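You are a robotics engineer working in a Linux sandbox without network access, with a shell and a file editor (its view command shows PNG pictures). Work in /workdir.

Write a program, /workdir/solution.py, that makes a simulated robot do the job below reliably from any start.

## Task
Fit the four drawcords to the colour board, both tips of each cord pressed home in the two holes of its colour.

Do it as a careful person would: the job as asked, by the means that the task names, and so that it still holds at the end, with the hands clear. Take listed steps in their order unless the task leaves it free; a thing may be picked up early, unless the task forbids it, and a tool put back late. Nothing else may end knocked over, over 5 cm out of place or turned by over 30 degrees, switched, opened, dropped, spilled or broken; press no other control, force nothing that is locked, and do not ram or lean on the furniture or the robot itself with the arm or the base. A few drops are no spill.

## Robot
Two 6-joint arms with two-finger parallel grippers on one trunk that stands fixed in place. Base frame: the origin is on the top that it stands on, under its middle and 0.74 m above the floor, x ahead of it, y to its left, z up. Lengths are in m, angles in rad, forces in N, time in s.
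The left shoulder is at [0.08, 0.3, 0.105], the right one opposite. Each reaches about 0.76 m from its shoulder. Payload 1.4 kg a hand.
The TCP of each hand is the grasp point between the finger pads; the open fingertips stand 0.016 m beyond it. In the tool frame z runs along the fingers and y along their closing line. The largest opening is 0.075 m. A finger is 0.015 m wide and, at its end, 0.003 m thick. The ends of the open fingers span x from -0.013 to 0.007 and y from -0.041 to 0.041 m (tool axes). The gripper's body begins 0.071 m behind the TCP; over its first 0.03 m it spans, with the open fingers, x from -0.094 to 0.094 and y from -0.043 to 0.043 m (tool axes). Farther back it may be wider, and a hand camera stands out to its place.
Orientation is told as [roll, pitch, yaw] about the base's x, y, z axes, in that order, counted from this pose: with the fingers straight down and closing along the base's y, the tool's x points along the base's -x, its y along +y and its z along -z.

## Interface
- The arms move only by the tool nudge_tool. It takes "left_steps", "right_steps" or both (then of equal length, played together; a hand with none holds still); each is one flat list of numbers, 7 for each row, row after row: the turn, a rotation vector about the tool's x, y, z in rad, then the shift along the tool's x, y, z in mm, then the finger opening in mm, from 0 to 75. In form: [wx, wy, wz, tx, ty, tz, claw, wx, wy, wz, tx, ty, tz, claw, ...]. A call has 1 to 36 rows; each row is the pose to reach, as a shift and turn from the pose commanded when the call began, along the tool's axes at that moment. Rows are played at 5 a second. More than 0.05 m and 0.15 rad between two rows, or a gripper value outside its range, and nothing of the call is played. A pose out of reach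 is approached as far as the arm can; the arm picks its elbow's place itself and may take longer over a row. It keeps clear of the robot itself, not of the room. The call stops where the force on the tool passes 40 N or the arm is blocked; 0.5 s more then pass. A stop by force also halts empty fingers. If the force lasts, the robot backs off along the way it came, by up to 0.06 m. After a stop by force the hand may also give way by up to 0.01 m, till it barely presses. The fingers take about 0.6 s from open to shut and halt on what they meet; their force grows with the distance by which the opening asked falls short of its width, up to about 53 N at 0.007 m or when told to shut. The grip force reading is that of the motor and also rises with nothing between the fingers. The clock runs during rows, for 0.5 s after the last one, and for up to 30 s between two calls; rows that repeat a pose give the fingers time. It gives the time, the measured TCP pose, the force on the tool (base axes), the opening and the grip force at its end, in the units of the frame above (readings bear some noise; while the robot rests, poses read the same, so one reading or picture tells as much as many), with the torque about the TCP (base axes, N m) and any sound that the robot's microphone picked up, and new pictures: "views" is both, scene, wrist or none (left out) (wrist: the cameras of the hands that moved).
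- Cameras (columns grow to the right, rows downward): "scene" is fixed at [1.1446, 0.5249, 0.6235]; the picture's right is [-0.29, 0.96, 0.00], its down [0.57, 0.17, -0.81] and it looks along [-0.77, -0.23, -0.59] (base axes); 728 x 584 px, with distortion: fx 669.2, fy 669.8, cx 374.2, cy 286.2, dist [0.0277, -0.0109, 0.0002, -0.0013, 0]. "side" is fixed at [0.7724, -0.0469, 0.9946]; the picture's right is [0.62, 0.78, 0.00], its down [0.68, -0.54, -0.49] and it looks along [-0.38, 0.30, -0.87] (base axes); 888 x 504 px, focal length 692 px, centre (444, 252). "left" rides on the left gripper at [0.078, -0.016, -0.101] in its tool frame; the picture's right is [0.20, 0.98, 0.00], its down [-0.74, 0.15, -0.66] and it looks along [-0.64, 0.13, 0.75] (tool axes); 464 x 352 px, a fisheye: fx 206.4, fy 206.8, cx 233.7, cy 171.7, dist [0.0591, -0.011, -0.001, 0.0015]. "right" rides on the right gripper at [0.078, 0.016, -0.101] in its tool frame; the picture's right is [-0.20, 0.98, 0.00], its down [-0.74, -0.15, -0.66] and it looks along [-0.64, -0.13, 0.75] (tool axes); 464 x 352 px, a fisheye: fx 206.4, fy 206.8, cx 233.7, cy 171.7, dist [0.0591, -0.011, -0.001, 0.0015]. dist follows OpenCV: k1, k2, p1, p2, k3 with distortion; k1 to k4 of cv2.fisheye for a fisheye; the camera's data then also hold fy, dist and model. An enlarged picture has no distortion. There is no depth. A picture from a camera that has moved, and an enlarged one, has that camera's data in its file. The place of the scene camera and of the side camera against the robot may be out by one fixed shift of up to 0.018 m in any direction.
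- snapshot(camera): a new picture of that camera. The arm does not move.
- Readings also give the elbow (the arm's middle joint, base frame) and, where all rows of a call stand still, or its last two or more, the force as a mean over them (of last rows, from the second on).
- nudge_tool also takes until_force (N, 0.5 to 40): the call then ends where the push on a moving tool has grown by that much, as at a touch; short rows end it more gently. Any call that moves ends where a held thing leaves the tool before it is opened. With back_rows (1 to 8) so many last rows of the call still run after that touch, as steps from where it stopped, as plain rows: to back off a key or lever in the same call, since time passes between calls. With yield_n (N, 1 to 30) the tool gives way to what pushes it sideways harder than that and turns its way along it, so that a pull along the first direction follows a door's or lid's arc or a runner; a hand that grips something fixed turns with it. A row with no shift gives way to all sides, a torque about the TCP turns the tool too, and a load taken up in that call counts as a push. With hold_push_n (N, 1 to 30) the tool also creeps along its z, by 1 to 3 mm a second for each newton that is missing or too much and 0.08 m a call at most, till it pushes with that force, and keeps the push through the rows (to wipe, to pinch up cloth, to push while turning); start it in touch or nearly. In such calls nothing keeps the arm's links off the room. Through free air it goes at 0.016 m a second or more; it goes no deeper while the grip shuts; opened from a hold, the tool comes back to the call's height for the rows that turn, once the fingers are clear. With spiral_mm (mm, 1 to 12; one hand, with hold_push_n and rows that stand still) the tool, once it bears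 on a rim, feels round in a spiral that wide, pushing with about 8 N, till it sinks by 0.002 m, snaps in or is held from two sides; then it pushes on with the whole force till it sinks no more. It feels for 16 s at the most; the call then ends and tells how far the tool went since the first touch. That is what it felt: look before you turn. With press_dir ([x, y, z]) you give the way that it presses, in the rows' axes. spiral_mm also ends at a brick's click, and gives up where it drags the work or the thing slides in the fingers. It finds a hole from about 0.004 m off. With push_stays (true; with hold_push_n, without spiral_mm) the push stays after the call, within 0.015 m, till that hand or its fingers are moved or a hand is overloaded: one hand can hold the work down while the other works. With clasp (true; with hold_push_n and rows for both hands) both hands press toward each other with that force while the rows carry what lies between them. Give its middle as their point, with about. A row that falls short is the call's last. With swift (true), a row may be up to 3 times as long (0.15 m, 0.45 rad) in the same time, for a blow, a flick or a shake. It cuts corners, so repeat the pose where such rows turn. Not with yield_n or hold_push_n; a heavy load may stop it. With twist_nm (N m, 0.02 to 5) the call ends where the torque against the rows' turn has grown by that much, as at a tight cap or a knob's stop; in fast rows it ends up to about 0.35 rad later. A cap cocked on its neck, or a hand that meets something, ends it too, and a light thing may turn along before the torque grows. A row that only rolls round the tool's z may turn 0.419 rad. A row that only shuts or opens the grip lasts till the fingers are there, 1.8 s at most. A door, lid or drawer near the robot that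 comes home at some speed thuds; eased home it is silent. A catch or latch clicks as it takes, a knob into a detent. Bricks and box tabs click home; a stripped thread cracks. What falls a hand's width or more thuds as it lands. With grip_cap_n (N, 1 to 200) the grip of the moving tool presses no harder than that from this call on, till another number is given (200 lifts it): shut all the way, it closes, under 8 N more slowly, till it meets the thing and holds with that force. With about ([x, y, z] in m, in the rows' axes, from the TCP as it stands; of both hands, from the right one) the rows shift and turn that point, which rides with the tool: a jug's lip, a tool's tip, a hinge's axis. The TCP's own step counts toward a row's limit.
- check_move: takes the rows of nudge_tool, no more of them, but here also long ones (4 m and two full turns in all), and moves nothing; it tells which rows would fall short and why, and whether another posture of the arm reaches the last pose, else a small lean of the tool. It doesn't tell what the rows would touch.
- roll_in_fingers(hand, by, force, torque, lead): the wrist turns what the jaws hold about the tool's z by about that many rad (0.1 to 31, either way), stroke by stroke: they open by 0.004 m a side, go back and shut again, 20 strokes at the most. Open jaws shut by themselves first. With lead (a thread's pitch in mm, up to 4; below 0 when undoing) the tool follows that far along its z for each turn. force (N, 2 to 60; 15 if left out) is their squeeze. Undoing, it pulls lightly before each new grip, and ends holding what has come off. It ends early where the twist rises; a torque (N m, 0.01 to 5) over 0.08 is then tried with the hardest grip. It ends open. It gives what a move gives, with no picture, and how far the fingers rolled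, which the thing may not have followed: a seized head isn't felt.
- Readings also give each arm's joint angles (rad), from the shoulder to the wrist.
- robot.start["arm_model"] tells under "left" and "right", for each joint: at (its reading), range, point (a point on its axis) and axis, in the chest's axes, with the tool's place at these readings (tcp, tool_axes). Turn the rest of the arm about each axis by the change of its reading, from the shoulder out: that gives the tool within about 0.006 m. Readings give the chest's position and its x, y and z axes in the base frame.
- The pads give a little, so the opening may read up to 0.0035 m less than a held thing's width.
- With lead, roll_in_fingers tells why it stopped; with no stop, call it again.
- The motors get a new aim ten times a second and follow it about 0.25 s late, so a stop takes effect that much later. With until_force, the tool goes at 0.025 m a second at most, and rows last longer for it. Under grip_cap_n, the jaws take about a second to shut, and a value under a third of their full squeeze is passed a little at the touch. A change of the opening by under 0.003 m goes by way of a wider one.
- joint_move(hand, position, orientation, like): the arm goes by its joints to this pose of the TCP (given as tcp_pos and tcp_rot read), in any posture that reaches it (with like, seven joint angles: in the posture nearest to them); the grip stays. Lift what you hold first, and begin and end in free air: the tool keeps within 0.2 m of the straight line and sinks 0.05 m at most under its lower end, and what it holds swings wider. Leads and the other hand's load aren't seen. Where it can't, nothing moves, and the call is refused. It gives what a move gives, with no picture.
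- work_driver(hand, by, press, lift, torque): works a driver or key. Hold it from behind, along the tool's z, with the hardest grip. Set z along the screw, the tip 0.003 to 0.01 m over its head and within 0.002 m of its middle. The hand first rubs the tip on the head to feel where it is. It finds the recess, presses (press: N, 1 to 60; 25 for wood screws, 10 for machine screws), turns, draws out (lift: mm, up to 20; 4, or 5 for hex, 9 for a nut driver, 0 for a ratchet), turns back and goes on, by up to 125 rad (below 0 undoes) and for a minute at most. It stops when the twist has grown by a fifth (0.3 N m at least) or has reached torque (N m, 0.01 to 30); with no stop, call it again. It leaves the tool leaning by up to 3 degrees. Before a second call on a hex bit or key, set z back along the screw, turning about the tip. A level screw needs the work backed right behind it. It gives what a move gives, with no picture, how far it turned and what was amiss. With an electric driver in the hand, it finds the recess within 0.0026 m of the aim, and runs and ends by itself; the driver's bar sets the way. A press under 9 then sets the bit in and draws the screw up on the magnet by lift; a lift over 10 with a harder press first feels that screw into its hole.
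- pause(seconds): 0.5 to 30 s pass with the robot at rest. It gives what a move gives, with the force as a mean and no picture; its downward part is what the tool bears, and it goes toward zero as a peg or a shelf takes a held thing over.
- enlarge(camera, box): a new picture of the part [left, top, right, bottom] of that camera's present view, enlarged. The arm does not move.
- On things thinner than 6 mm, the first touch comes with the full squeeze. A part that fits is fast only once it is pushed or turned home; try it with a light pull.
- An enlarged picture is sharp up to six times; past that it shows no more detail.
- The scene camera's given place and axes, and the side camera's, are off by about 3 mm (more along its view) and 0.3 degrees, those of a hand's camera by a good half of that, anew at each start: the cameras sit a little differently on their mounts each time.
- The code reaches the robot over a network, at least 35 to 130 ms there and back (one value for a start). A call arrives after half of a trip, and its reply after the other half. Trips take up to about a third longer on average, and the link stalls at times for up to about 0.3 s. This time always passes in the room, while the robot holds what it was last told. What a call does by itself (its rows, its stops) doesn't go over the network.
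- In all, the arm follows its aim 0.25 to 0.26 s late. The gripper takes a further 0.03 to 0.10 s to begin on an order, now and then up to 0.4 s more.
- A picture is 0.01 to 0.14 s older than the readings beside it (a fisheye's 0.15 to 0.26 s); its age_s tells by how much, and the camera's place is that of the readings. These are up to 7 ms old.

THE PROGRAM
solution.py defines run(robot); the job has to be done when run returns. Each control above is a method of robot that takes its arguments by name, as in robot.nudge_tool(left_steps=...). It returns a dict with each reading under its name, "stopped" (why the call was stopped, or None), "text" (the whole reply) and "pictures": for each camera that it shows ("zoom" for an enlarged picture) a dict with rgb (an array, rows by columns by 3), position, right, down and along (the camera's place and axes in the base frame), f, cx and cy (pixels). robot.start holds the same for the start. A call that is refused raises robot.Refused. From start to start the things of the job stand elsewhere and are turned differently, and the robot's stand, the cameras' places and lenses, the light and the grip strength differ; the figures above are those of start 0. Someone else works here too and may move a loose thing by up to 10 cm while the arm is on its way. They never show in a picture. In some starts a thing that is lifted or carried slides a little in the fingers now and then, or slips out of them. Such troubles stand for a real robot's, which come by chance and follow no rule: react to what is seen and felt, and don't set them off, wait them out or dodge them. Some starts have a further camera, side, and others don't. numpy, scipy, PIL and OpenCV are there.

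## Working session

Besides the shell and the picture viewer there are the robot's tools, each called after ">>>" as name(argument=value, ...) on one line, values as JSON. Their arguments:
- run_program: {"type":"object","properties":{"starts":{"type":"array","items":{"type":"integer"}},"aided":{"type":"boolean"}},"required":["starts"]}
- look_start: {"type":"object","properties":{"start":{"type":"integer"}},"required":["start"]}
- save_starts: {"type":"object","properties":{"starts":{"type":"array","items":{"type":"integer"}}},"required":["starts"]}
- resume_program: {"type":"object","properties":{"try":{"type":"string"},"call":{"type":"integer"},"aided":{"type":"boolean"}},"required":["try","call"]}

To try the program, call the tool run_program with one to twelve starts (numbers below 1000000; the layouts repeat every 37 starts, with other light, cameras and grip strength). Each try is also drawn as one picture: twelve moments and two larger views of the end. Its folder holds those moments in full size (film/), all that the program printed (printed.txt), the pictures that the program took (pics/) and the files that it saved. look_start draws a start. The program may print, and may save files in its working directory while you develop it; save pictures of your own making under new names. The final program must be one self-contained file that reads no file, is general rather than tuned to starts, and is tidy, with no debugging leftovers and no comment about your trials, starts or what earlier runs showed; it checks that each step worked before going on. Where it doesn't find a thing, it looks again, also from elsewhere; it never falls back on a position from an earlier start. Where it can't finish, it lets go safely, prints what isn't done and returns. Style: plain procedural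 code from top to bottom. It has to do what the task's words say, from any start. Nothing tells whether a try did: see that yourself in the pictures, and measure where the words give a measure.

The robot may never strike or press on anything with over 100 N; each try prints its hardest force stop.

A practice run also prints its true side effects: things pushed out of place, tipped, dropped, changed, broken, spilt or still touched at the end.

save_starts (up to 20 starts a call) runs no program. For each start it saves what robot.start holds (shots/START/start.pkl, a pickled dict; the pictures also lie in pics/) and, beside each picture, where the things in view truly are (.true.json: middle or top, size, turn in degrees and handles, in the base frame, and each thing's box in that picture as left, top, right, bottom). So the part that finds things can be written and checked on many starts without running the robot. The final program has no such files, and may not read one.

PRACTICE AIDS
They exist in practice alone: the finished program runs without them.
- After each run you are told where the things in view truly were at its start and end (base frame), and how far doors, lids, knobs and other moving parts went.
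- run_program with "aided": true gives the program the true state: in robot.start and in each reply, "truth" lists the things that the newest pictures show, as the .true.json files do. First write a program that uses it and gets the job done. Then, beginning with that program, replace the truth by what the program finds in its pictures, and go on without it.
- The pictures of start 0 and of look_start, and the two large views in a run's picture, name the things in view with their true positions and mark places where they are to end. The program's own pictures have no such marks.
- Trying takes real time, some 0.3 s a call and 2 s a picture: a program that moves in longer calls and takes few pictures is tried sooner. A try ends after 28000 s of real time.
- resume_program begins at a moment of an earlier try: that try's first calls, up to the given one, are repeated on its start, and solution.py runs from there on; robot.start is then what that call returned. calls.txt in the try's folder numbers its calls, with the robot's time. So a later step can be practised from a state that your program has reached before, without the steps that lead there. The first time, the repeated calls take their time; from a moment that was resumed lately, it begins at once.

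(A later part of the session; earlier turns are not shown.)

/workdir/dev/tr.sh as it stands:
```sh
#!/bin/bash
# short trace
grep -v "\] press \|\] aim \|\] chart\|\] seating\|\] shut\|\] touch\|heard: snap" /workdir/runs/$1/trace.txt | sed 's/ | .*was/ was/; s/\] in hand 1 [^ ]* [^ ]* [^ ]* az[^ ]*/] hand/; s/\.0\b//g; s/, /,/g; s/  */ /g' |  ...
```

>>> run_program(starts=[0,1,3,5,6,7,8,9], aided=true)

```text
start 0: the program ran to its end; ended at 1030 s after 623 calls; force stops 0; side effects: none; picture: runs/023_start0/film.png
truly, at the start (base frame, m): green drawcord middle [0.575, 0.359, 0.003]; green cord tip middle [0.593, 0.276, 0.006], turned 60.0 degrees; green cord tip middle [0.614, 0.313, 0.006], turned 60.0 degrees; red drawcord middle [0.31, 0.123, 0.003]; red cord tip middle [0.349, 0.049, 0.006], turned 43.0 degrees; red cord tip middle [0.38, 0.077, 0.006], turned 43.0 degrees; blue drawcord middle [0.674, 0.5, 0.003]; blue cord tip middle [0.695, 0.419, 0.006], turned 29.0 degrees; blue cord tip middle [0.732, 0.44, 0.006], turned 29.0 degrees; orange drawcord middle [0.426, 0.201, 0.003]; orange cord tip middle [0.49, 0.183, 0.006], turned 60.0 degrees; orange cord tip middle [0.511, 0.219, 0.006], turned 60.0 degrees; mailer right front ear middle [0.107, -0.21, 0.002], turned to -0.0 degrees (shut 90.0, open 0.0); label middle [0.168, 0.023, 0.075], turned 45.0 degrees; label feeder middle [0.141, 0.05, 0.038], turned 45.0 degrees; mailer right inner wall middle [0.098, -0.1, 0.002], turned to 0.0 degrees (shut 90.0, open 0.0)
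truly, at the end (base frame, m): green drawcord middle [0.358, 0.279, 0.058]; green cord tip middle [0.415, 0.256, 0.029], turned 63.0 degrees; green cord tip middle [0.352, 0.32, 0.029], turned -30.0 degrees; red drawcord middle [0.405, 0.297, 0.058]; red cord tip middle [0.451, 0.291, 0.029], turned 109.0 degrees; red cord tip middle [0.388, 0.355, 0.029], turned -20.0 degrees; blue drawcord middle [0.439, 0.345, 0.083]; blue cord tip middle [0.486, 0.327, 0.029], turned 110.0 degrees; blue cord tip middle [0.423, 0.391, 0.029], turned -14.0 degrees; orange drawcord middle [0.45, 0.379, 0.063]; orange cord tip middle [0.458, 0.426, 0.029], turned -157.0 degrees; orange cord tip middle [0.522, 0.362, 0.031], turned 168.0 degrees; mailer right front ear middle [0.107, -0.21, 0.002], turned to -0.0 degrees (shut 90.0, open 0.0); label middle [0.168, 0.023, 0.075], turned 45.0 degrees; mailer right inner wall middle [0.098, -0.1, 0.002], turned to 0.0 degrees (shut 90.0, open 0.0); label feeder middle [0.141, 0.05, 0.038], turned 45.0 degrees
truly, parts that move: mailer right front ear turns from 90 (shut) to 0 (open) degrees: -0 at the start, -0 to -0 on the way, -0 at the end; mailer right inner wall turns from 90 (shut) to 0 (open) degrees: 0 at the start, 0 to 0 on the way, 0 at the end; mailer right wall top turns from 90 (shut) to 0 (open) degrees: 0 at the start, 0 to 0 on the way, 0 at the end; mailer front wall turns from 90 (shut) to 0 (open) degrees: 0 at the start, 0 to 0 on the way, 0 at the end
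Done: all four cords are fitted.
calls 623 pictures 258 cpu 117 no side [0, 1, 2, 3, 4, 5, 6, 7]

start 1: the program ran to its end; ended at 886 s after 570 calls; force stops 0; side effects: none; picture: runs/023_start1/film.png
truly, at the start (base frame, m): green drawcord middle [0.618, 0.343, 0.003]; green cord tip middle [0.667, 0.273, 0.006], turned 48.0 degrees; green cord tip middle [0.691, 0.308, 0.006], turned 48.0 degrees; red drawcord middle [0.241, 0.139, 0.003]; red cord tip middle [0.302, 0.083, 0.006], turned 62.0 degrees; red cord tip middle [0.322, 0.12, 0.006], turned 62.0 degrees; blue drawcord middle [0.608, 0.443, 0.003]; blue cord tip middle [0.683, 0.405, 0.006], turned 78.0 degrees; blue cord tip middle [0.692, 0.446, 0.006], turned 78.0 degrees; orange drawcord middle [0.463, 0.211, 0.003]; orange cord tip middle [0.5, 0.182, 0.006], turned 20.0 degrees; orange cord tip middle [0.539, 0.197, 0.006], turned 21.0 degrees; mailer right front ear middle [0.107, -0.21, 0.002], turned to -0.0 degrees (shut 90.0, open 0.0); label middle [0.168, 0.023, 0.075], turned 45.0 degrees; label feeder middle [0.141, 0.05, 0.038], turned 45.0 degrees; mailer right inner wall middle [0.098, -0.1, 0.002], turned to 0.0 degrees (shut 90.0, open 0.0)
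truly, at the end (base frame, m): green drawcord middle [0.374, 0.293, 0.104]; green cord tip middle [0.352, 0.32, 0.029], turned -25.0 degrees; green cord tip middle [0.416, 0.256, 0.029], turned 102.0 degrees; red drawcord middle [0.406, 0.29, 0.051]; red cord tip middle [0.451, 0.291, 0.029], turned 87.0 degrees; red cord tip middle [0.387, 0.355, 0.029], turned -25.0 degrees; blue drawcord middle [0.44, 0.325, 0.051]; blue cord tip middle [0.487, 0.327, 0.03], turned 93.0 degrees; blue cord tip middle [0.423, 0.39, 0.029], turned -15.0 degrees; orange drawcord middle [0.506, 0.434, 0.059]; orange cord tip middle [0.458, 0.426, 0.031], turned -4.0 degrees; orange cord tip middle [0.522, 0.362, 0.029], turned -109.0 degrees; mailer right front ear middle [0.107, -0.21, 0.002], turned to -0.0 degrees (shut 90.0, open 0.0); label middle [0.168, 0.023, 0.075], turned 45.0 degrees; label feeder middle [0.141, 0.05, 0.038], turned 45.0 degrees; mailer right inner wall middle [0.098, -0.1, 0.002], turned to 0.0 degrees (shut 90.0, open 0.0)
truly, parts that move: mailer right front ear turns from 90 (shut) to 0 (open) degrees: -0 at the start, -0 to -0 on the way, -0 at the end; mailer right inner wall turns from 90 (shut) to 0 (open) degrees: 0 at the start, 0 to 0 on the way, 0 at the end; mailer right wall top turns from 90 (shut) to 0 (open) degrees: 0 at the start, 0 to 0 on the way, 0 at the end; mailer front wall turns from 90 (shut) to 0 (open) degrees: 0 at the start, 0 to 0 on the way, 0 at the end
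Done: all four cords are fitted.
calls 570 pictures 252 cpu 109 no side [0, 1, 2, 3, 4, 5, 6, 7]

start 3: the program ran to its end; ended at 1038 s after 694 calls; force stops 0; side effects: none; picture: runs/023_start3/film.png
truly, at the start (base frame, m): green drawcord middle [0.586, 0.329, 0.003]; green cord tip middle [0.613, 0.251, 0.006], turned 70.0 degrees; green cord tip middle [0.627, 0.29, 0.006], turned 70.0 degrees; red drawcord middle [0.251, 0.115, 0.003]; red cord tip middle [0.302, 0.048, 0.006], turned 52.0 degrees; red cord tip middle [0.328, 0.082, 0.006], turned 52.0 degrees; blue drawcord middle [0.643, 0.47, 0.003]; blue cord tip middle [0.654, 0.387, 0.006], turned 22.0 degrees; blue cord tip middle [0.693, 0.403, 0.006], turned 22.0 degrees; orange drawcord middle [0.421, 0.182, 0.003]; orange cord tip middle [0.465, 0.116, 0.006], turned 39.0 degrees; orange cord tip middle [0.498, 0.142, 0.006], turned 39.0 degrees; mailer right front ear middle [0.107, -0.21, 0.002], turned to -0.0 degrees (shut 90.0, open 0.0); label middle [0.168, 0.023, 0.075], turned 45.0 degrees; label feeder middle [0.141, 0.05, 0.038], turned 45.0 degrees; mailer right inner wall middle [0.098, -0.1, 0.002], turned to 0.0 degrees (shut 90.0, open 0.0)
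truly, at the end (base frame, m): green drawcord middle [0.365, 0.28, 0.051]; green cord tip middle [0.416, 0.256, 0.029], turned 66.0 degrees; green cord tip middle [0.352, 0.32, 0.029], turned -25.0 degrees; red drawcord middle [0.401, 0.297, 0.053]; red cord tip middle [0.451, 0.291, 0.029], turned 102.0 degrees; red cord tip middle [0.388, 0.355, 0.029], turned -25.0 degrees; blue drawcord middle [0.433, 0.39, 0.052]; blue cord tip middle [0.486, 0.327, 0.03], turned 29.0 degrees; blue cord tip middle [0.423, 0.39, 0.029], turned -89.0 degrees; orange drawcord middle [0.477, 0.413, 0.102]; orange cord tip middle [0.458, 0.426, 0.029], turned -10.0 degrees; orange cord tip middle [0.522, 0.363, 0.029], turned 7.0 degrees; mailer right front ear middle [0.107, -0.21, 0.002], turned to -0.0 degrees (shut 90.0, open 0.0); label middle [0.168, 0.023, 0.075], turned 45.0 degrees; mailer right inner wall middle [0.098, -0.1, 0.002], turned to 0.0 degrees (shut 90.0, open 0.0); label feeder middle [0.141, 0.05, 0.038], turned 45.0 degrees
truly, parts that move: mailer right front ear turns from 90 (shut) to 0 (open) degrees: -0 at the start, -0 to -0 on the way, -0 at the end; mailer right inner wall turns from 90 (shut) to 0 (open) degrees: 0 at the start, 0 to 0 on the way, 0 at the end; mailer right wall top turns from 90 (shut) to 0 (open) degrees: 0 at the start, 0 to 0 on the way, 0 at the end; mailer front wall turns from 90 (shut) to 0 (open) degrees: 0 at the start, 0 to 0 on the way, 0 at the end
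Done: all four cords are fitted.
calls 694 pictures 360 cpu 147 side [0, 1, 2, 3, 4, 5, 6, 7]

start 5: the program ran to its end; ended at 878 s after 547 calls; force stops 0; side effects: none; picture: runs/023_start5/film.png
truly, at the start (base frame, m): green drawcord middle [0.478, 0.518, 0.003]; green cord tip middle [0.547, 0.47, 0.006], turned 69.0 degrees; green cord tip middle [0.561, 0.509, 0.006], turned 69.0 degrees; red drawcord middle [0.351, 0.093, 0.003]; red cord tip middle [0.363, 0.01, 0.006], turned 23.0 degrees; red cord tip middle [0.402, 0.026, 0.006], turned 23.0 degrees; blue drawcord middle [0.73, 0.461, 0.003]; blue cord tip middle [0.748, 0.379, 0.006], turned 27.0 degrees; blue cord tip middle [0.786, 0.398, 0.006], turned 27.0 degrees; orange drawcord middle [0.296, 0.181, 0.003]; orange cord tip middle [0.346, 0.114, 0.006], turned 52.0 degrees; orange cord tip middle [0.372, 0.146, 0.006], turned 52.0 degrees; mailer right front ear middle [0.107, -0.21, 0.002], turned to -0.0 degrees (shut 90.0, open 0.0); label middle [0.168, 0.023, 0.075], turned 45.0 degrees; label feeder middle [0.141, 0.05, 0.038], turned 45.0 degrees; mailer right inner wall middle [0.098, -0.1, 0.002], turned to 0.0 degrees (shut 90.0, open 0.0)
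truly, at the end (base frame, m): green drawcord middle [0.378, 0.299, 0.105]; green cord tip middle [0.352, 0.32, 0.029], turned -20.0 degrees; green cord tip middle [0.416, 0.256, 0.03], turned 98.0 degrees; red drawcord middle [0.403, 0.29, 0.049]; red cord tip middle [0.451, 0.291, 0.029], turned 140.0 degrees; red cord tip middle [0.388, 0.355, 0.029], turned -25.0 degrees; blue drawcord middle [0.455, 0.371, 0.106]; blue cord tip middle [0.423, 0.39, 0.029], turned -15.0 degrees; blue cord tip middle [0.486, 0.327, 0.029], turned 174.0 degrees; orange drawcord middle [0.471, 0.369, 0.081]; orange cord tip middle [0.522, 0.362, 0.029], turned 133.0 degrees; orange cord tip middle [0.458, 0.426, 0.029], turned -10.0 degrees; mailer right front ear middle [0.107, -0.21, 0.002], turned to -0.0 degrees (shut 90.0, open 0.0); label middle [0.168, 0.023, 0.075], turned 45.0 degrees; label feeder middle [0.141, 0.05, 0.038], turned 45.0 degrees; mailer right inner wall middle [0.098, -0.1, 0.002], turned to 0.0 degrees (shut 90.0, open 0.0)
truly, parts that move: mailer right front ear turns from 90 (shut) to 0 (open) degrees: -0 at the start, -0 to -0 on the way, -0 at the end; mailer right inner wall turns from 90 (shut) to 0 (open) degrees: 0 at the start, 0 to 0 on the way, 0 at the end; mailer right wall top turns from 90 (shut) to 0 (open) degrees: 0 at the start, 0 to 0 on the way, 0 at the end; mailer front wall turns from 90 (shut) to 0 (open) degrees: 0 at the start, 0 to 0 on the way, 0 at the end; mailer right outer wall turns from 90 (shut) to 0 (open) degrees: -0 at the start, -0 to -0 on the way, -0 at the end
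Done: all four cords are fitted.
calls 547 pictures 249 cpu 112 no side [0, 1, 2, 3, 4, 5, 6, 7]

start 6: the program ran to its end; ended at 915 s after 700 calls; force stops 0; side effects: none; picture: runs/023_start6/film.png
truly, at the start (base frame, m): green drawcord middle [0.581, 0.354, 0.003]; green cord tip middle [0.576, 0.266, 0.006], turned 31.0 degrees; green cord tip middle [0.612, 0.288, 0.006], turned 31.0 degrees; red drawcord middle [0.285, 0.193, 0.003]; red cord tip middle [0.28, 0.109, 0.006], turned 12.0 degrees; red cord tip middle [0.321, 0.118, 0.006], turned 12.0 degrees; blue drawcord middle [0.665, 0.517, 0.003]; blue cord tip middle [0.694, 0.439, 0.006], turned 35.0 degrees; blue cord tip middle [0.729, 0.463, 0.006], turned 35.0 degrees; orange drawcord middle [0.411, 0.255, 0.03]; orange cord tip middle [0.436, 0.185, 0.006], turned 36.0 degrees; orange cord tip middle [0.471, 0.209, 0.006], turned 34.0 degrees; mailer right front ear middle [0.107, -0.21, 0.002], turned to -0.0 degrees (shut 90.0, open 0.0); label middle [0.168, 0.023, 0.075], turned 45.0 degrees; label feeder middle [0.141, 0.05, 0.038], turned 45.0 degrees; mailer right inner wall middle [0.098, -0.1, 0.002], turned to 0.0 degrees (shut 90.0, open 0.0)
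truly, at the end (base frame, m): green drawcord middle [0.581, 0.354, 0.003]; green cord tip middle [0.576, 0.266, 0.006], turned 31.0 degrees; green cord tip middle [0.612, 0.288, 0.006], turned 31.0 degrees; red drawcord middle [0.285, 0.193, 0.003]; red cord tip middle [0.28, 0.109, 0.006], turned 12.0 degrees; red cord tip middle [0.321, 0.118, 0.006], turned 12.0 degrees; blue drawcord middle [0.665, 0.517, 0.003]; blue cord tip middle [0.694, 0.439, 0.006], turned 35.0 degrees; blue cord tip middle [0.729, 0.463, 0.006], turned 35.0 degrees; orange drawcord middle [0.371, 0.535, 0.004]; orange cord tip middle [0.425, 0.467, 0.008], turned 64.0 degrees; orange cord tip middle [0.463, 0.562, 0.01], turned 87.0 degrees; stock carton middle [0.272, 0.675, 0.06], turned 41.0 degrees; mailer right front ear middle [0.107, -0.21, 0.002], turned to -0.0 degrees (shut 90.0, open 0.0); mailer right inner wall middle [0.098, -0.1, 0.002], turned to 0.0 degrees (shut 90.0, open 0.0); mailer right wall top middle [0.076, -0.122, 0.002], turned to 0.0 degrees (shut 90.0, open 0.0)
truly, parts that move: mailer right front ear turns from 90 (shut) to 0 (open) degrees: -0 at the start, -0 to -0 on the way, -0 at the end; mailer right inner wall turns from 90 (shut) to 0 (open) degrees: 0 at the start, 0 to 0 on the way, 0 at the end; mailer right wall top turns from 90 (shut) to 0 (open) degrees: 0 at the start, 0 to 0 on the way, 0 at the end; mailer front wall turns from 90 (shut) to 0 (open) degrees: 0 at the start, 0 to 0 on the way, 0 at the end
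capped
calls 700 pictures 433 cpu 235 side []

start 7: the program ran to its end; ended at 696 s after 425 calls; force stops 0; side effects: none; picture: runs/023_start7/film.png
truly, at the start (base frame, m): green drawcord middle [0.479, 0.493, 0.003]; green cord tip middle [0.545, 0.442, 0.006], turned 67.0 degrees; green cord tip middle [0.562, 0.481, 0.006], turned 67.0 degrees; red drawcord middle [0.396, 0.133, 0.003]; red cord tip middle [0.411, 0.051, 0.006], turned 25.0 degrees; red cord tip middle [0.449, 0.069, 0.006], turned 25.0 degrees; blue drawcord middle [0.53, 0.57, 0.003]; blue cord tip middle [0.597, 0.52, 0.006], turned 68.0 degrees; blue cord tip middle [0.613, 0.559, 0.006], turned 68.0 degrees; orange drawcord middle [0.372, 0.203, 0.004]; orange cord tip middle [0.44, 0.163, 0.006], turned 65.0 degrees; orange cord tip middle [0.458, 0.201, 0.006], turned 65.0 degrees; stock carton middle [0.272, 0.675, 0.06], turned 41.0 degrees; mailer right front ear middle [0.107, -0.21, 0.002], turned to -0.0 degrees (shut 90.0, open 0.0); mailer right inner wall middle [0.098, -0.1, 0.002], turned to 0.0 degrees (shut 90.0, open 0.0); mailer right wall top middle [0.076, -0.122, 0.002], turned to 0.0 degrees (shut 90.0, open 0.0)
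truly, at the end (base frame, m): green drawcord middle [0.368, 0.268, 0.094]; green cord tip middle [0.416, 0.256, 0.029], turned 56.0 degrees; green cord tip middle [0.352, 0.32, 0.029], turned -24.0 degrees; red drawcord middle [0.406, 0.327, 0.103]; red cord tip middle [0.388, 0.355, 0.029], turned -24.0 degrees; red cord tip middle [0.451, 0.292, 0.029], turned 104.0 degrees; blue drawcord middle [0.444, 0.364, 0.105]; blue cord tip middle [0.423, 0.391, 0.029], turned -15.0 degrees; blue cord tip middle [0.487, 0.327, 0.029], turned 114.0 degrees; orange drawcord middle [0.485, 0.399, 0.104]; orange cord tip middle [0.458, 0.426, 0.029], turned -9.0 degrees; orange cord tip middle [0.522, 0.363, 0.029], turned 160.0 degrees; mailer right front ear middle [0.107, -0.21, 0.002], turned to -0.0 degrees (shut 90.0, open 0.0); label middle [0.168, 0.023, 0.075], turned 45.0 degrees; label feeder middle [0.141, 0.05, 0.038], turned 45.0 degrees; mailer right inner wall middle [0.098, -0.1, 0.002], turned to 0.0 degrees (shut 90.0, open 0.0)
truly, parts that move: mailer right front ear turns from 90 (shut) to 0 (open) degrees: -0 at the start, -0 to -0 on the way, -0 at the end; mailer right inner wall turns from 90 (shut) to 0 (open) degrees: 0 at the start, 0 to 0 on the way, 0 at the end; mailer right wall top turns from 90 (shut) to 0 (open) degrees: 0 at the start, 0 to 0 on the way, 0 at the end; mailer front wall turns from 90 (shut) to 0 (open) degrees: 0 at the start, 0 to 0 on the way, 0 at the end
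Done: all four cords are fitted.
calls 425 pictures 178 cpu 78 no side [0, 1, 2, 3, 4, 5, 6, 7]

start 8: the program ran to its end; ended at 925 s after 700 calls; force stops 0; side effects: none; picture: runs/023_start8/film.png
truly, at the start (base frame, m): green drawcord middle [0.573, 0.373, 0.003]; green cord tip middle [0.548, 0.292, 0.006], turned 32.0 degrees; green cord tip middle [0.583, 0.314, 0.006], turned 32.0 degrees; red drawcord middle [0.318, 0.145, 0.003]; red cord tip middle [0.311, 0.062, 0.006], turned 10.0 degrees; red cord tip middle [0.353, 0.07, 0.006], turned 10.0 degrees; blue drawcord middle [0.635, 0.51, 0.003]; blue cord tip middle [0.692, 0.449, 0.006], turned 57.0 degrees; blue cord tip middle [0.715, 0.484, 0.006], turned 57.0 degrees; orange drawcord middle [0.42, 0.184, 0.003]; orange cord tip middle [0.495, 0.146, 0.006], turned 77.0 degrees; orange cord tip middle [0.504, 0.187, 0.006], turned 78.0 degrees; stock carton middle [0.272, 0.675, 0.06], turned 41.0 degrees; mailer right front ear middle [0.107, -0.21, 0.002], turned to -0.0 degrees (shut 90.0, open 0.0); mailer right inner wall middle [0.098, -0.1, 0.002], turned to 0.0 degrees (shut 90.0, open 0.0); mailer right wall top middle [0.076, -0.122, 0.002], turned to 0.0 degrees (shut 90.0, open 0.0)
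truly, at the end (base frame, m): green drawcord middle [0.395, 0.375, 0.075]; green cord tip middle [0.352, 0.32, 0.029], turned -23.0 degrees; green cord tip middle [0.376, 0.416, 0.011], turned 30.0 degrees; red drawcord middle [0.398, 0.302, 0.079]; red cord tip middle [0.451, 0.291, 0.029], turned 93.0 degrees; red cord tip middle [0.388, 0.355, 0.029], turned -20.0 degrees; blue drawcord middle [0.433, 0.355, 0.099]; blue cord tip middle [0.423, 0.391, 0.029], turned -15.0 degrees; blue cord tip middle [0.487, 0.327, 0.03], turned 105.0 degrees; orange drawcord middle [0.471, 0.394, 0.101]; orange cord tip middle [0.458, 0.426, 0.029], turned -9.0 degrees; orange cord tip middle [0.522, 0.362, 0.029], turned 138.0 degrees; stock carton middle [0.272, 0.675, 0.06], turned 41.0 degrees; mailer right front ear middle [0.107, -0.21, 0.002], turned to -0.0 degrees (shut 90.0, open 0.0); mailer right inner wall middle [0.098, -0.1, 0.002], turned to 0.0 degrees (shut 90.0, open 0.0); mailer right wall top middle [0.076, -0.122, 0.002], turned to 0.0 degrees (shut 90.0, open 0.0)
truly, parts that move: mailer right front ear turns from 90 (shut) to 0 (open) degrees: -0 at the start, -0 to -0 on the way, -0 at the end; mailer right inner wall turns from 90 (shut) to 0 (open) degrees: 0 at the start, 0 to 0 on the way, 0 at the end; mailer right wall top turns from 90 (shut) to 0 (open) degrees: 0 at the start, 0 to 0 on the way, 0 at the end; mailer front wall turns from 90 (shut) to 0 (open) degrees: 0 at the start, 0 to 0 on the way, 0 at the end
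capped
calls 700 pictures 396 cpu 147 side [1, 2, 3, 4, 5, 6, 7]

start 9: the program ran to its end; ended at 1018 s after 660 calls; force stops 0; side effects: none; picture: runs/023_start9/film.png
truly, at the start (base frame, m): green drawcord middle [0.576, 0.356, 0.003]; green cord tip middle [0.582, 0.271, 0.006], turned 49.0 degrees; green cord tip middle [0.609, 0.303, 0.006], turned 50.0 degrees; red drawcord middle [0.178, 0.212, 0.003]; red cord tip middle [0.21, 0.135, 0.006], turned 37.0 degrees; red cord tip middle [0.244, 0.16, 0.006], turned 37.0 degrees; blue drawcord middle [0.687, 0.491, 0.003]; blue cord tip middle [0.731, 0.42, 0.006], turned 46.0 degrees; blue cord tip middle [0.76, 0.45, 0.006], turned 46.0 degrees; orange drawcord middle [0.381, 0.219, 0.003]; orange cord tip middle [0.424, 0.167, 0.006], turned 27.0 degrees; orange cord tip middle [0.461, 0.186, 0.006], turned 27.0 degrees; mailer right front ear middle [0.107, -0.21, 0.002], turned to -0.0 degrees (shut 90.0, open 0.0); label middle [0.168, 0.023, 0.075], turned 45.0 degrees; label feeder middle [0.141, 0.05, 0.038], turned 45.0 degrees; mailer right inner wall middle [0.098, -0.1, 0.002], turned to 0.0 degrees (shut 90.0, open 0.0)
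truly, at the end (base frame, m): green drawcord middle [0.366, 0.265, 0.081]; green cord tip middle [0.352, 0.32, 0.029], turned -26.0 degrees; green cord tip middle [0.416, 0.256, 0.029], turned 114.0 degrees; red drawcord middle [0.404, 0.306, 0.088]; red cord tip middle [0.451, 0.292, 0.03], turned -174.0 degrees; red cord tip middle [0.388, 0.355, 0.029], turned -3.0 degrees; blue drawcord middle [0.479, 0.389, 0.063]; blue cord tip middle [0.423, 0.39, 0.03], turned 164.0 degrees; blue cord tip middle [0.487, 0.327, 0.029], turned 44.0 degrees; orange drawcord middle [0.5, 0.435, 0.077]; orange cord tip middle [0.458, 0.426, 0.029], turned -10.0 degrees; orange cord tip middle [0.522, 0.362, 0.029], turned -133.0 degrees; mailer right front ear middle [0.107, -0.21, 0.002], turned to -0.0 degrees (shut 90.0, open 0.0); label middle [0.168, 0.023, 0.075], turned 45.0 degrees; label feeder middle [0.141, 0.05, 0.038], turned 45.0 degrees; mailer right inner wall middle [0.098, -0.1, 0.002], turned to 0.0 degrees (shut 90.0, open 0.0)
truly, parts that move: mailer right front ear turns from 90 (shut) to 0 (open) degrees: -0 at the start, -0 to -0 on the way, -0 at the end; mailer right inner wall turns from 90 (shut) to 0 (open) degrees: 0 at the start, 0 to 0 on the way, 0 at the end; mailer right wall top turns from 90 (shut) to 0 (open) degrees: 0 at the start, 0 to 0 on the way, 0 at the end; mailer front wall turns from 90 (shut) to 0 (open) degrees: 0 at the start, 0 to 0 on the way, 0 at the end
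Done: all four cords are fitted.
calls 660 pictures 288 cpu 127 no side [0, 1, 2, 3, 4, 5, 6, 7]
```

```bash
cd /workdir; for s in 0 1; do echo "#### $s"; dev/tr.sh 023_start$s 140 | grep -v "\] shapes\|\] down\|\] check [0-5]\|\] hand\|\] examine\|\] rough\|survey\|again" ; done
```

```text
#### 0
[23 36s] ===== orange
[31 40s] take 0.006 slant 40 cost 0.26 [ 0.23 -0.73 -0.64] [-76,-134,14.7]
[89 125s] second 1 o[86,95,12] az124 tilt47 p[0.61 0.85 0.71 0.49] b0.12 e[-1,-3,1]/50 
[89 125s] take 0.006 slant 61 cost 1.04 [-0.14 -0.35 -0.93] [89.9,96,25.2]
[116 181s] second 1 o[116,157,12] az77 tilt50 p[0.75 0.93 0.89 0.82] b0.02 e[0,-3,1]/51 
[116 181s] take 0.006 slant 35 cost 0.07 [ 0.22 0.21 -0.95] [112.9,150.5,26]
[145 240s] seated [6,7]
[155 249s] check 6 1.00 1 o[75,-46,30] az48 tilt0 p[0.52 0.61 0.58 0.61] b0.01 e[-1,-2,1]/1 
[155 249s] check 7 1.00 1 o[75,44,29] az159 tilt0 p[0.58 0.57 0.5 0.61] b0.01 e[-1,-3,0]/0 
[155 249s] ===== blue
[163 256s] shift to [180.4,146.4,14.7] 42 cost 0.8
[163 256s] take 0.002 slant -140 cost 0.36 [ 0.65 -0.4 -0.64] [294.9,0.1,14.7]
 ! 177 295.7 None ['heard: pop,thud']
[184 296s] take 0.006 slant 40 cost 0.08 [ 0.34 -0.69 -0.64] [254.1,29.7,14.7]
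[216 353s] seated [5,6,7]
[226 362s] check 6 1.00 1 o[74,-45,30] az-91 tilt0 p[0.6 0.6 0.57 0.64] b0.01 e[-1,-2,0]/3 
[226 362s] check 7 0.00 1 o[69,42,29] az69 tilt1 p[ 0.1 0.2 0.28 -0.56] b0.66 e[12,-57,17]/47 
[226 362s] ===== orange
[236 373s] second 1 o[56,96,12] az99 tilt44 p[0.82 0.72 0.61 0.71] b0.05 e[-1,-2,0]/47 
[236 373s] take 0.006 slant 64 cost 0.92 [-0.17 -0.34 -0.93] [58.2,97.1,25.1]
[264 431s] second 1 o[96,185,7] az94 tilt90 p[0.88 0.88 0.8 0.81] b0.01 e[-1,-2,0]/90 
[264 431s] take 0.006 slant 65 cost 0.7 [-0.03 0.42 -0.91] [96.9,176.6,16.9]
[290 484s] second 1 o[104,159,7] az24 tilt89 p[0.9 0.87 0.85 0.72] b0.04 e[-2,-3,0]/90 
[290 484s] take 0.006 slant 59 cost 0.68 [ 0.49 0.12 -0.87] [93.4,155,16.7]
[314 526s] second 1 o[107,154,7] az10 tilt91 p[0.92 0.85 0.82 0.69] b0.05 e[-1,-3,0]/90 
[314 526s] take 0.006 slant 41 cost 0.59 [ 0.77 -0. -0.64] [91.2,152.7,14.7]
[341 575s] seated [5,6,7]
[351 586s] check 6 1.00 1 o[75,-45,31] az-124 tilt1 p[0.53 0.64 0.41 0.63] b0.01 e[-1,-2,0]/1 
[351 586s] check 7 1.00 1 o[75,45,29] az70 tilt1 p[0.58 0.36 0.28 0.63] b0.01 e[-1,-2,0]/2 
[351 586s] ===== blue
[361 597s] second 1 b[13,92,17] az-43 tilt6 p[0.69 0.63 0.79 0.57] b0.12 e[-1,-2,1]/7 
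[361 597s] take 0.006 slant 21 cost 0.58 [ 0.13 -0.43 -0.89] [11.7,97.6,31.2]
[393 659s] seated [4,5,6,7]
[403 670s] check 6 1.00 1 o[75,-45,31] az-126 tilt1 p[0.53 0.65 0.42 0.64] b0.01 e[-1,-2,0]/1 
[403 670s] check 7 1.00 1 o[75,45,30] az91 tilt1 p[0.56 0.4 0.44 0.64] b0.01 e[-1,-2,1]/2 
[403 670s] ===== red
[411 676s] take 0.006 slant 40 cost 0.08 [-0.16 -0.75 -0.64] [-220.1,-131.2,15.3]
[449 737s] second 1 r[-27,97,17] az17 tilt5 p[0.8 0.75 0.82 0.72] b0.01 e[-1,-3,1]/6 
[449 737s] take 0.006 slant 23 cost 0.36 [ 0.08 -0.37 -0.93] [-28.5,101.8,32.3]
[477 794s] seated [2,3,4,5,6,7]
[487 806s] check 6 1.00 1 o[75,-45,31] az-125 tilt1 p[0.54 0.65 0.42 0.64] b0.01 e[-1,-2,0]/1 
[487 806s] check 7 1.00 1 o[75,45,30] az61 tilt1 p[0.58 0.5 0.44 0.63] b0.01 e[-1,-2,1]/2 
[487 806s] ===== green
[500 820s] shift to [98.3,162.5,18] 77 cost 0.72
[500 820s] take 0.006 slant 68 cost 0.48 [ 0.33 -0.31 -0.89] [63.6,-150.5,18]
[524 857s] shift to [4.4,222.4,16.6] -38 cost 0.47
[524 857s] take 0.002 slant -80 cost 0.24 [-0.04 0.17 -0.98] [-11.5,235.1,16.6]
[545 894s] take 0.006 slant 40 cost 0.08 [ 0.76 0.11 -0.64] [96.6,174,14.7]
[583 953s] second 1 g[-51,91,17] az-117 tilt6 p[0.76 0.77 0.73 0.05] b0.20 e[-1,-2,1]/7 
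[583 953s] take 0.006 slant 20 cost 0.57 [-0.14 -0.43 -0.89] [-49.1,96.3,31.6]
[612 1011s] seated [0,1,2,3,4,5,6,7]
[622 1024s] check 6 1.00 1 o[75,-45,31] az-104 tilt2 p[0.55 0.53 0.59 0.62] b0.01 e[-1,-2,0]/1 
[622 1024s] check 7 1.00 1 o[75,45,29] az168 tilt0 p[0.59 0.27 0.56 0.63] b0.01 e[-1,-2,0]/2 
#### 1
[27 38s] ===== orange
[37 43s] shift to [116.3,149.8,16.7] 120 cost 0.45
[37 43s] take 0.006 slant 80 cost 0.01 [-0.08 -0.15 -0.98] [-65.6,-153.3,16.7]
[62 85s] take 0.006 slant 40 cost 0.08 [ 0.76 0.1 -0.64] [105.2,144.3,14.7]
[104 151s] second 1 o[97,90,14] az163 tilt41 p[0.66 0.67 0.69 0.22] b0.32 e[0,-2,1]/39 
[104 151s] take 0.002 slant -55 cost 0.98 [ 0.26 -0.03 -0.97] [111.7,85.5,44.1]
 ! 121 194.3 None ['heard: thud']
[130 202s] second 1 o[126,159,11] az-38 tilt52 p[0.95 0.92 0.78 0.79] b0.03 e[-1,-2,0]/52 
[130 202s] take 0.006 slant 36 cost 0.05 [ 0.3 -0.08 -0.95] [119.4,162.7,25.1]
[159 253s] seated [6,7]
[169 262s] check 6 1.00 1 o[75,-45,29] az68 tilt0 p[0.49 0.62 0.61 0.48] b0.02 e[-1,-2,0]/1 
[169 262s] check 7 1.00 1 o[75,45,31] az-164 tilt1 p[0.59 0.64 0.4 0.59] b0.02 e[-1,-2,0]/1 
[169 262s] ===== blue
[179 269s] take 0.006 slant 40 cost 0.08 [ 0.39 -0.66 -0.64] [246.5,-92.3,14.7]
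[238 361s] second 1 b[23,97,18] az14 tilt6 p[0.76 0.68 0.82 0.52] b0.11 e[-2,-3,2]/6 
[238 361s] take 0.006 slant 21 cost 0.6 [ 0.19 -0.33 -0.93] [20.3,101.3,32.7]
[268 422s] seated [4,5,6,7]
[278 433s] check 6 1.00 1 o[75,-46,29] az-35 tilt0 p[0.53 0.62 0.61 0.48] b0.02 e[-1,-2,0]/1 
[278 433s] check 7 1.00 1 o[75,45,31] az-150 tilt1 p[0.65 0.65 0.4 0.6 ] b0.02 e[-1,-2,0]/1 
[278 433s] ===== red
[288 441s] shift to [2.5,178.8,16] 73 cost 0.76
[288 441s] take 0.002 slant -90 cost 0.23 [ 0. 0. -1.] [-269.8,38.1,16]
[311 485s] take 0.006 slant 40 cost 0.13 [ 0.76 0.12 -0.64] [101.1,192.8,14.7]
[349 547s] second 1 r[-26,90,17] az-4 tilt5 p[0.71 0.76 0.81 0.43] b0.09 e[-1,-2,1]/7 
[349 547s] take 0.006 slant 20 cost 0.78 [ 0.14 -0.35 -0.93] [-28.3,94.9,31.9]
[380 610s] seated [2,3,4,5,6,7]
[390 620s] check 6 1.00 1 o[75,-45,29] az98 tilt0 p[0.52 0.62 0.6 0.48] b0.01 e[-1,-2,0]/1 
[390 620s] check 7 1.00 1 o[75,45,31] az-149 tilt1 p[0.65 0.64 0.4 0.59] b0.02 e[-1,-2,0]/1 
[390 620s] ===== green
[400 627s] shift to [192.5,90.6,16.9] 34 cost 0.7
[400 627s] take 0.002 slant -115 cost 0.34 [ 0.26 -0.33 -0.91] [143.4,-84.4,16.9]
 ! 407 643 stopped in row 2 (left hand): the held thing left the tool; the commanded pose is now the measured one ['stopped in row 2 (left h
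 ! 408 644.4 stopped in row 4 (left hand): the held thing left the tool; the commanded pose is now the measured one ['stopped in row 4 (left
[426 666s] take 0.006 slant 40 cost 0.08 [ 0.74 -0.21 -0.64] [273,18.9,14.7]
[444 684s] take 0.006 slant 40 cost 0.08 [ 0.68 -0.36 -0.64] [283.6,33.7,14.7]
[461 700s] shift to [-19.9,162.5,16.9] 22 cost 0.61
[461 700s] take 0.002 slant -110 cost 0.24 [ 0.2 -0.27 -0.94] [174,57.2,16.9]
 ! 467 715.6 stopped in row 2 (left hand): the held thing left the tool; the commanded pose is now the measured one ['stopped in row 2 (left
[489 743s] take 0.006 slant 40 cost 0.15 [ 0.73 -0.22 -0.64] [87.8,136.4,14.7]
[528 802s] second 1 g[-18,93,15] az97 tilt34 p[0.81 0.86 0.8 0.22] b0.31 e[0,-3,1]/32 
[528 802s] take 0.006 slant 33 cost 0.28 [-0.17 0.01 -0.98] [-16.3,90.9,29.7]
[559 866s] seated [0,1,2,3,4,5,6,7]
[569 879s] check 6 1.00 1 o[75,-46,29] az39 tilt1 p[0.52 0.56 0.56 0.48] b0.02 e[-1,-2,0]/1 
[569 879s] check 7 1.00 1 o[75,45,30] az-172 tilt1 p[0.63 0.57 0.47 0.57] b0.01 e[-1,-2,-1]/1 
```

```bash
cd /workdir; dev/tr.sh 023_start6 150 | grep -v "\] shapes\|\] check \|\] hand\|survey" | head -70
```

```text
[26 37s] ===== orange
[38 41s] rough 4 o[-70,-116,6] az-101 tilt90 p[0.66] b0.04 e[-2,0,0]/90 | o[-110,-108,7] az-105 tilt84 p[0.71] b0.02 e[0,0,1]/92 
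[40 41s] examine 2 o[-69,-117,6] az-101 tilt90 p[0.71 0.8 ] b0.05 e[-1,-1,0]/90 | o[-110,-108,6] az-100 tilt90 p[0.71 0.79] b0.05 e[0,-1,0]/92 
[40 41s] shift to [87.1,179.7,16.4] 107 cost 0.58
[40 41s] take 0.006 slant 85 cost 0 [-0.02 -0.09 -1. ] [-68.6,-114,16.4]
[46 54s] again 1 o[-69,-117,6] az-101 tilt91 p[0.67 0. 0.81] b0.04 e[-1,-2,0]/90 
[48 58s] down [0.8,-0.6,-1.3] F [0.9,0.1,4.8] open 0.0246
[69 84s] rough 4 o[80,185,6] az31 tilt91 p[0.8] b0.02 e[-3,1,-3]/107 | o[67,103,6] az-3 tilt90 p[0.71] b0.02 e[-3,1,-2]/102 
[71 84s] examine 1 o[82,183,8] az13 tilt99 p[0.72 0.8 ] b0.06 e[-1,-1,-1]/107 
[73 84s] examine 2 o[69,101,8] az-11 tilt95 p[0.68 0.79] b0.08 e[-1,-1,0]/102 | o[82,181,10] az38 tilt77 p[ 0.73 -0.12] b0.34 e[-1,-3,1]/107 
[73 84s] shift to [100.4,149.9,17.5] 12 cost 0.39
[73 84s] take 0.006 slant 80 cost 0.08 [ 0.25 -0.05 -0.97] [64.5,102.1,17.5]
[78 99s] again 1 o[69,102,8] az-13 tilt98 p[0.69 0.07 0.84] b0.07 e[-2,0,0]/102 
[80 103s] down [0.6,0.5,-1] F [0.1,-1.1,3.9] open 0.0236
[100 123s] rough 4 o[70,238,7] az53 tilt92 p[0.77] b0.01 e[-2,0,-2]/107 | o[101,155,6] az21 tilt92 p[0.76] b0.01 e[-2,0,-3]/103 
[102 123s] examine 1 o[71,236,8] az43 tilt100 p[0.82 0.8 ] b0.01 e[-1,-2,-1]/107 
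[104 123s] examine 2 o[102,154,7] az15 tilt96 p[0.76 0.81] b0.02 e[-2,-1,-2]/103 | o[71,236,8] az43 tilt99 p[0.81 0.8 ] b0.01 e[-1,-2,-1]/107 
[104 123s] shift to [99.5,149.8,16.9] -14 cost 0.33
[104 123s] take 0.006 slant 76 cost 0.04 [ 0.33 0.09 -0.94] [96.7,152.3,16.9]
[109 140s] again 1 o[102,154,8] az13 tilt98 p[0.75 0.31 0.86] b0.02 e[-2,-1,-1]/103 
[111 144s] down [0.1,-0,-2.2] F [-0.1,0.2,4.5] open 0.024
[131 164s] rough 4 o[104,156,6] az24 tilt90 p[0.76] b0.01 e[-2,0,-2]/103 | o[63,246,7] az57 tilt93 p[0.76] b0.01 e[-3,-1,-2]/106 
[133 164s] examine 1 o[104,154,8] az14 tilt96 p[0.75 0.81] b0.03 e[-1,-2,0]/103 
[135 164s] examine 1 o[64,245,8] az49 tilt99 p[0.82 0.79] b0.01 e[-2,-2,-1]/106 
[135 164s] shift to [-28.7,183,16] -12 cost 0.49
[135 164s] take 0.002 slant -90 cost 0.18 [ 0. 0. -1.] [-33.2,158.2,16]
[139 182s] down [0.4,-0.4,-1.6] F [-0.3,0.1,5.1] open 0.0321
[160 206s] rough 4 o[82,242,7] az48 tilt92 p[0.75] b0.01 e[-4,-1,-2]/107 | o[100,168,6] az23 tilt90 p[0.74] b0.01 e[-2,0,-2]/103 
[162 206s] examine 1 o[85,241,8] az36 tilt100 p[0.83 0.8 ] b0.02 e[-2,-2,-1]/107 
[164 206s] examine 2 o[101,167,7] az16 tilt96 p[0.78 0.81] b0.02 e[-1,-1,-1]/103 | o[84,241,9] az36 tilt100 p[0.84 0.8 ] b0.01 e[-2,-2,0]/107 
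[164 206s] shift to [87.1,164.8,17] -13 cost 0.63
[164 206s] take 0.006 slant 91 cost 0.09 [ 0.08 0.02 -1. ] [98,165.8,17]
[169 223s] again 1 o[100,167,7] az14 tilt97 p[0.78 0.69 0.84] b0.02 e[-2,-1,-1]/103 
[171 227s] down [-0.7,-1,-0.1] F [-0.3,-1,0.8] open 0.0237
[191 248s] rough 4 o[90,167,6] az22 tilt87 p[0.79] b0.01 e[-2,0,-3]/104 | o[74,244,6] az43 tilt91 p[0.74] b0.02 e[-3,-1,-3]/107 
[193 248s] examine 2 o[91,165,8] az10 tilt96 p[0.74 0.81] b0.04 e[-1,-1,-1]/104 | o[75,242,8] az32 tilt101 p[0.83 0.79] b0.02 e[-1,-2,-1]/107 
[193 248s] shift to [99.5,149.8,17] -8 cost 0.36
[193 248s] take 0.006 slant 76 cost 0.06 [ 0.34 0.06 -0.94] [85.5,164.3,17]
[198 262s] again 1 o[91,166,7] az8 tilt98 p[0.74 0.2 0.85] b0.04 e[-2,-1,-2]/104 
[200 266s] down [0.8,0.1,-0.2] F [-0.1,-0.3,0.4] open 0.024
[220 286s] rough 4 o[69,243,6] az53 tilt92 p[0.78] b0.01 e[-3,0,-3]/106 | o[103,156,6] az24 tilt88 p[0.76] b0.01 e[-3,0,-2]/103 
[222 286s] examine 1 o[70,242,8] az45 tilt100 p[0.82 0.8 ] b0.01 e[-1,-2,-1]/106 
[224 286s] examine 2 o[104,154,7] az14 tilt96 p[0.75 0.8 ] b0.03 e[-2,-2,-1]/103 | o[67,237,8] az76 tilt68 p[ 0.64 -0.16] b0.29 e[-5,-6,-1]/106 
[224 286s] shift to [93.8,149.7,16.4] -12 cost 0.38
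[224 286s] take 0.006 slant 61 cost 0.09 [ 0.56 0.14 -0.82] [92.9,151.7,16.4]
[229 301s] again 1 o[103,154,7] az12 tilt99 p[0.76 0. 0.81] b0.02 e[-2,-2,-1]/103 
[231 305s] down [0.1,1.7,-1] F [-0.5,-2.2,5.2] open 0.0236
[251 326s] rough 4 o[101,157,6] az22 tilt90 p[0.76] b0.01 e[-2,0,-2]/103 | o[101,156,6] az13 tilt90 p[0.62] b0.01 e[-2,-1,-2]/103 
[253 326s] examine 1 o[101,155,7] az14 tilt96 p[0.76 0.8 ] b0.03 e[-1,-2,-1]/103 
[255 326s] examine 1 o[60,250,8] az51 tilt98 p[0.8 0.77] b0.01 e[-1,-2,-1]/107 
[255 326s] shift to [89.5,149.5,14.7] -12 cost 0.47
[255 326s] take 0.006 slant 46 cost 0.18 [ 0.74 0.19 -0.64] [86.2,151.1,14.7]
[260 343s] again 1 o[101,155,7] az12 tilt100 p[ 0.77 -0.01 0.83] b0.02 e[-1,-1,-1]/103 
[262 347s] down [-0.1,1.1,-0.6] F [-2.1,-2.4,6.4] open 0.0239
[282 366s] rough 4 o[63,252,7] az53 tilt93 p[0.78] b0.00 e[-3,0,-2]/107 | o[101,157,7] az21 tilt87 p[0.75] b0.00 e[-3,-1,-1]/103 
[284 366s] examine 1 o[64,251,8] az47 tilt100 p[0.81 0.78] b0.01 e[-1,-1,-1]/107 
[286 366s] examine 1 o[102,155,8] az11 tilt96 p[0.74 0.8 ] b0.03 e[-2,-2,0]/103 
[286 366s] shift to [101.3,150,17.2] -9 cost 0.57
[286 366s] take 0.006 slant 86 cost 0.23 [ 0.17 0. -0.98] [98.5,154.8,17.2]
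[291 380s] again 1 o[102,155,8] az8 tilt99 p[0.76 0.47 0.84] b0.03 e[-2,-2,0]/103 
[293 383s] down [-0,0.2,0.6] F [0.1,-0.5,2.1] open 0.0237
[313 403s] rough 4 o[105,156,6] az12 tilt89 p[0.76] b0.01 e[-2,0,-2]/102 | o[104,155,6] az5 tilt89 p[0.63] b0.01 e[-3,-1,-2]/102 
[315 403s] examine 1 o[105,154,7] az4 tilt96 p[0.73 0.8 ] b0.04 e[-2,-2,-1]/102 
[317 403s] examine 1 o[69,262,8] az45 tilt100 p[0.79 0.77] b0.01 e[-2,-2,-1]/107 
[317 403s] shift to [-28.9,163.2,16] -4 cost 0.59
[317 403s] take 0.002 slant -90 cost 0.18 [ 0. 0. -1.] [-30,173.4,16]
[321 418s] down [-0,0.5,-1.8] F [-0.1,-0.3,4.7] open 0.0319
[342 441s] rough 4 o[101,154,6] az24 tilt89 p[0.77] b0.01 e[-3,0,-2]/103 | o[80,230,7] az47 tilt92 p[0.77] b0.01 e[-3,-1,-2]/107 
[344 441s] examine 2 o[102,152,7] az14 tilt96 p[0.75 0.81] b0.03 e[-2,-1,-1]/103 | o[81,229,8] az35 tilt101 p[0.81 0.8 ] b0.01 e[-2,-2,-1]/107 
[344 441s] shift to [-21.6,190.7,16] -12 cost 0.51
```

View /workdir/runs/023_start6/shots0.jpg

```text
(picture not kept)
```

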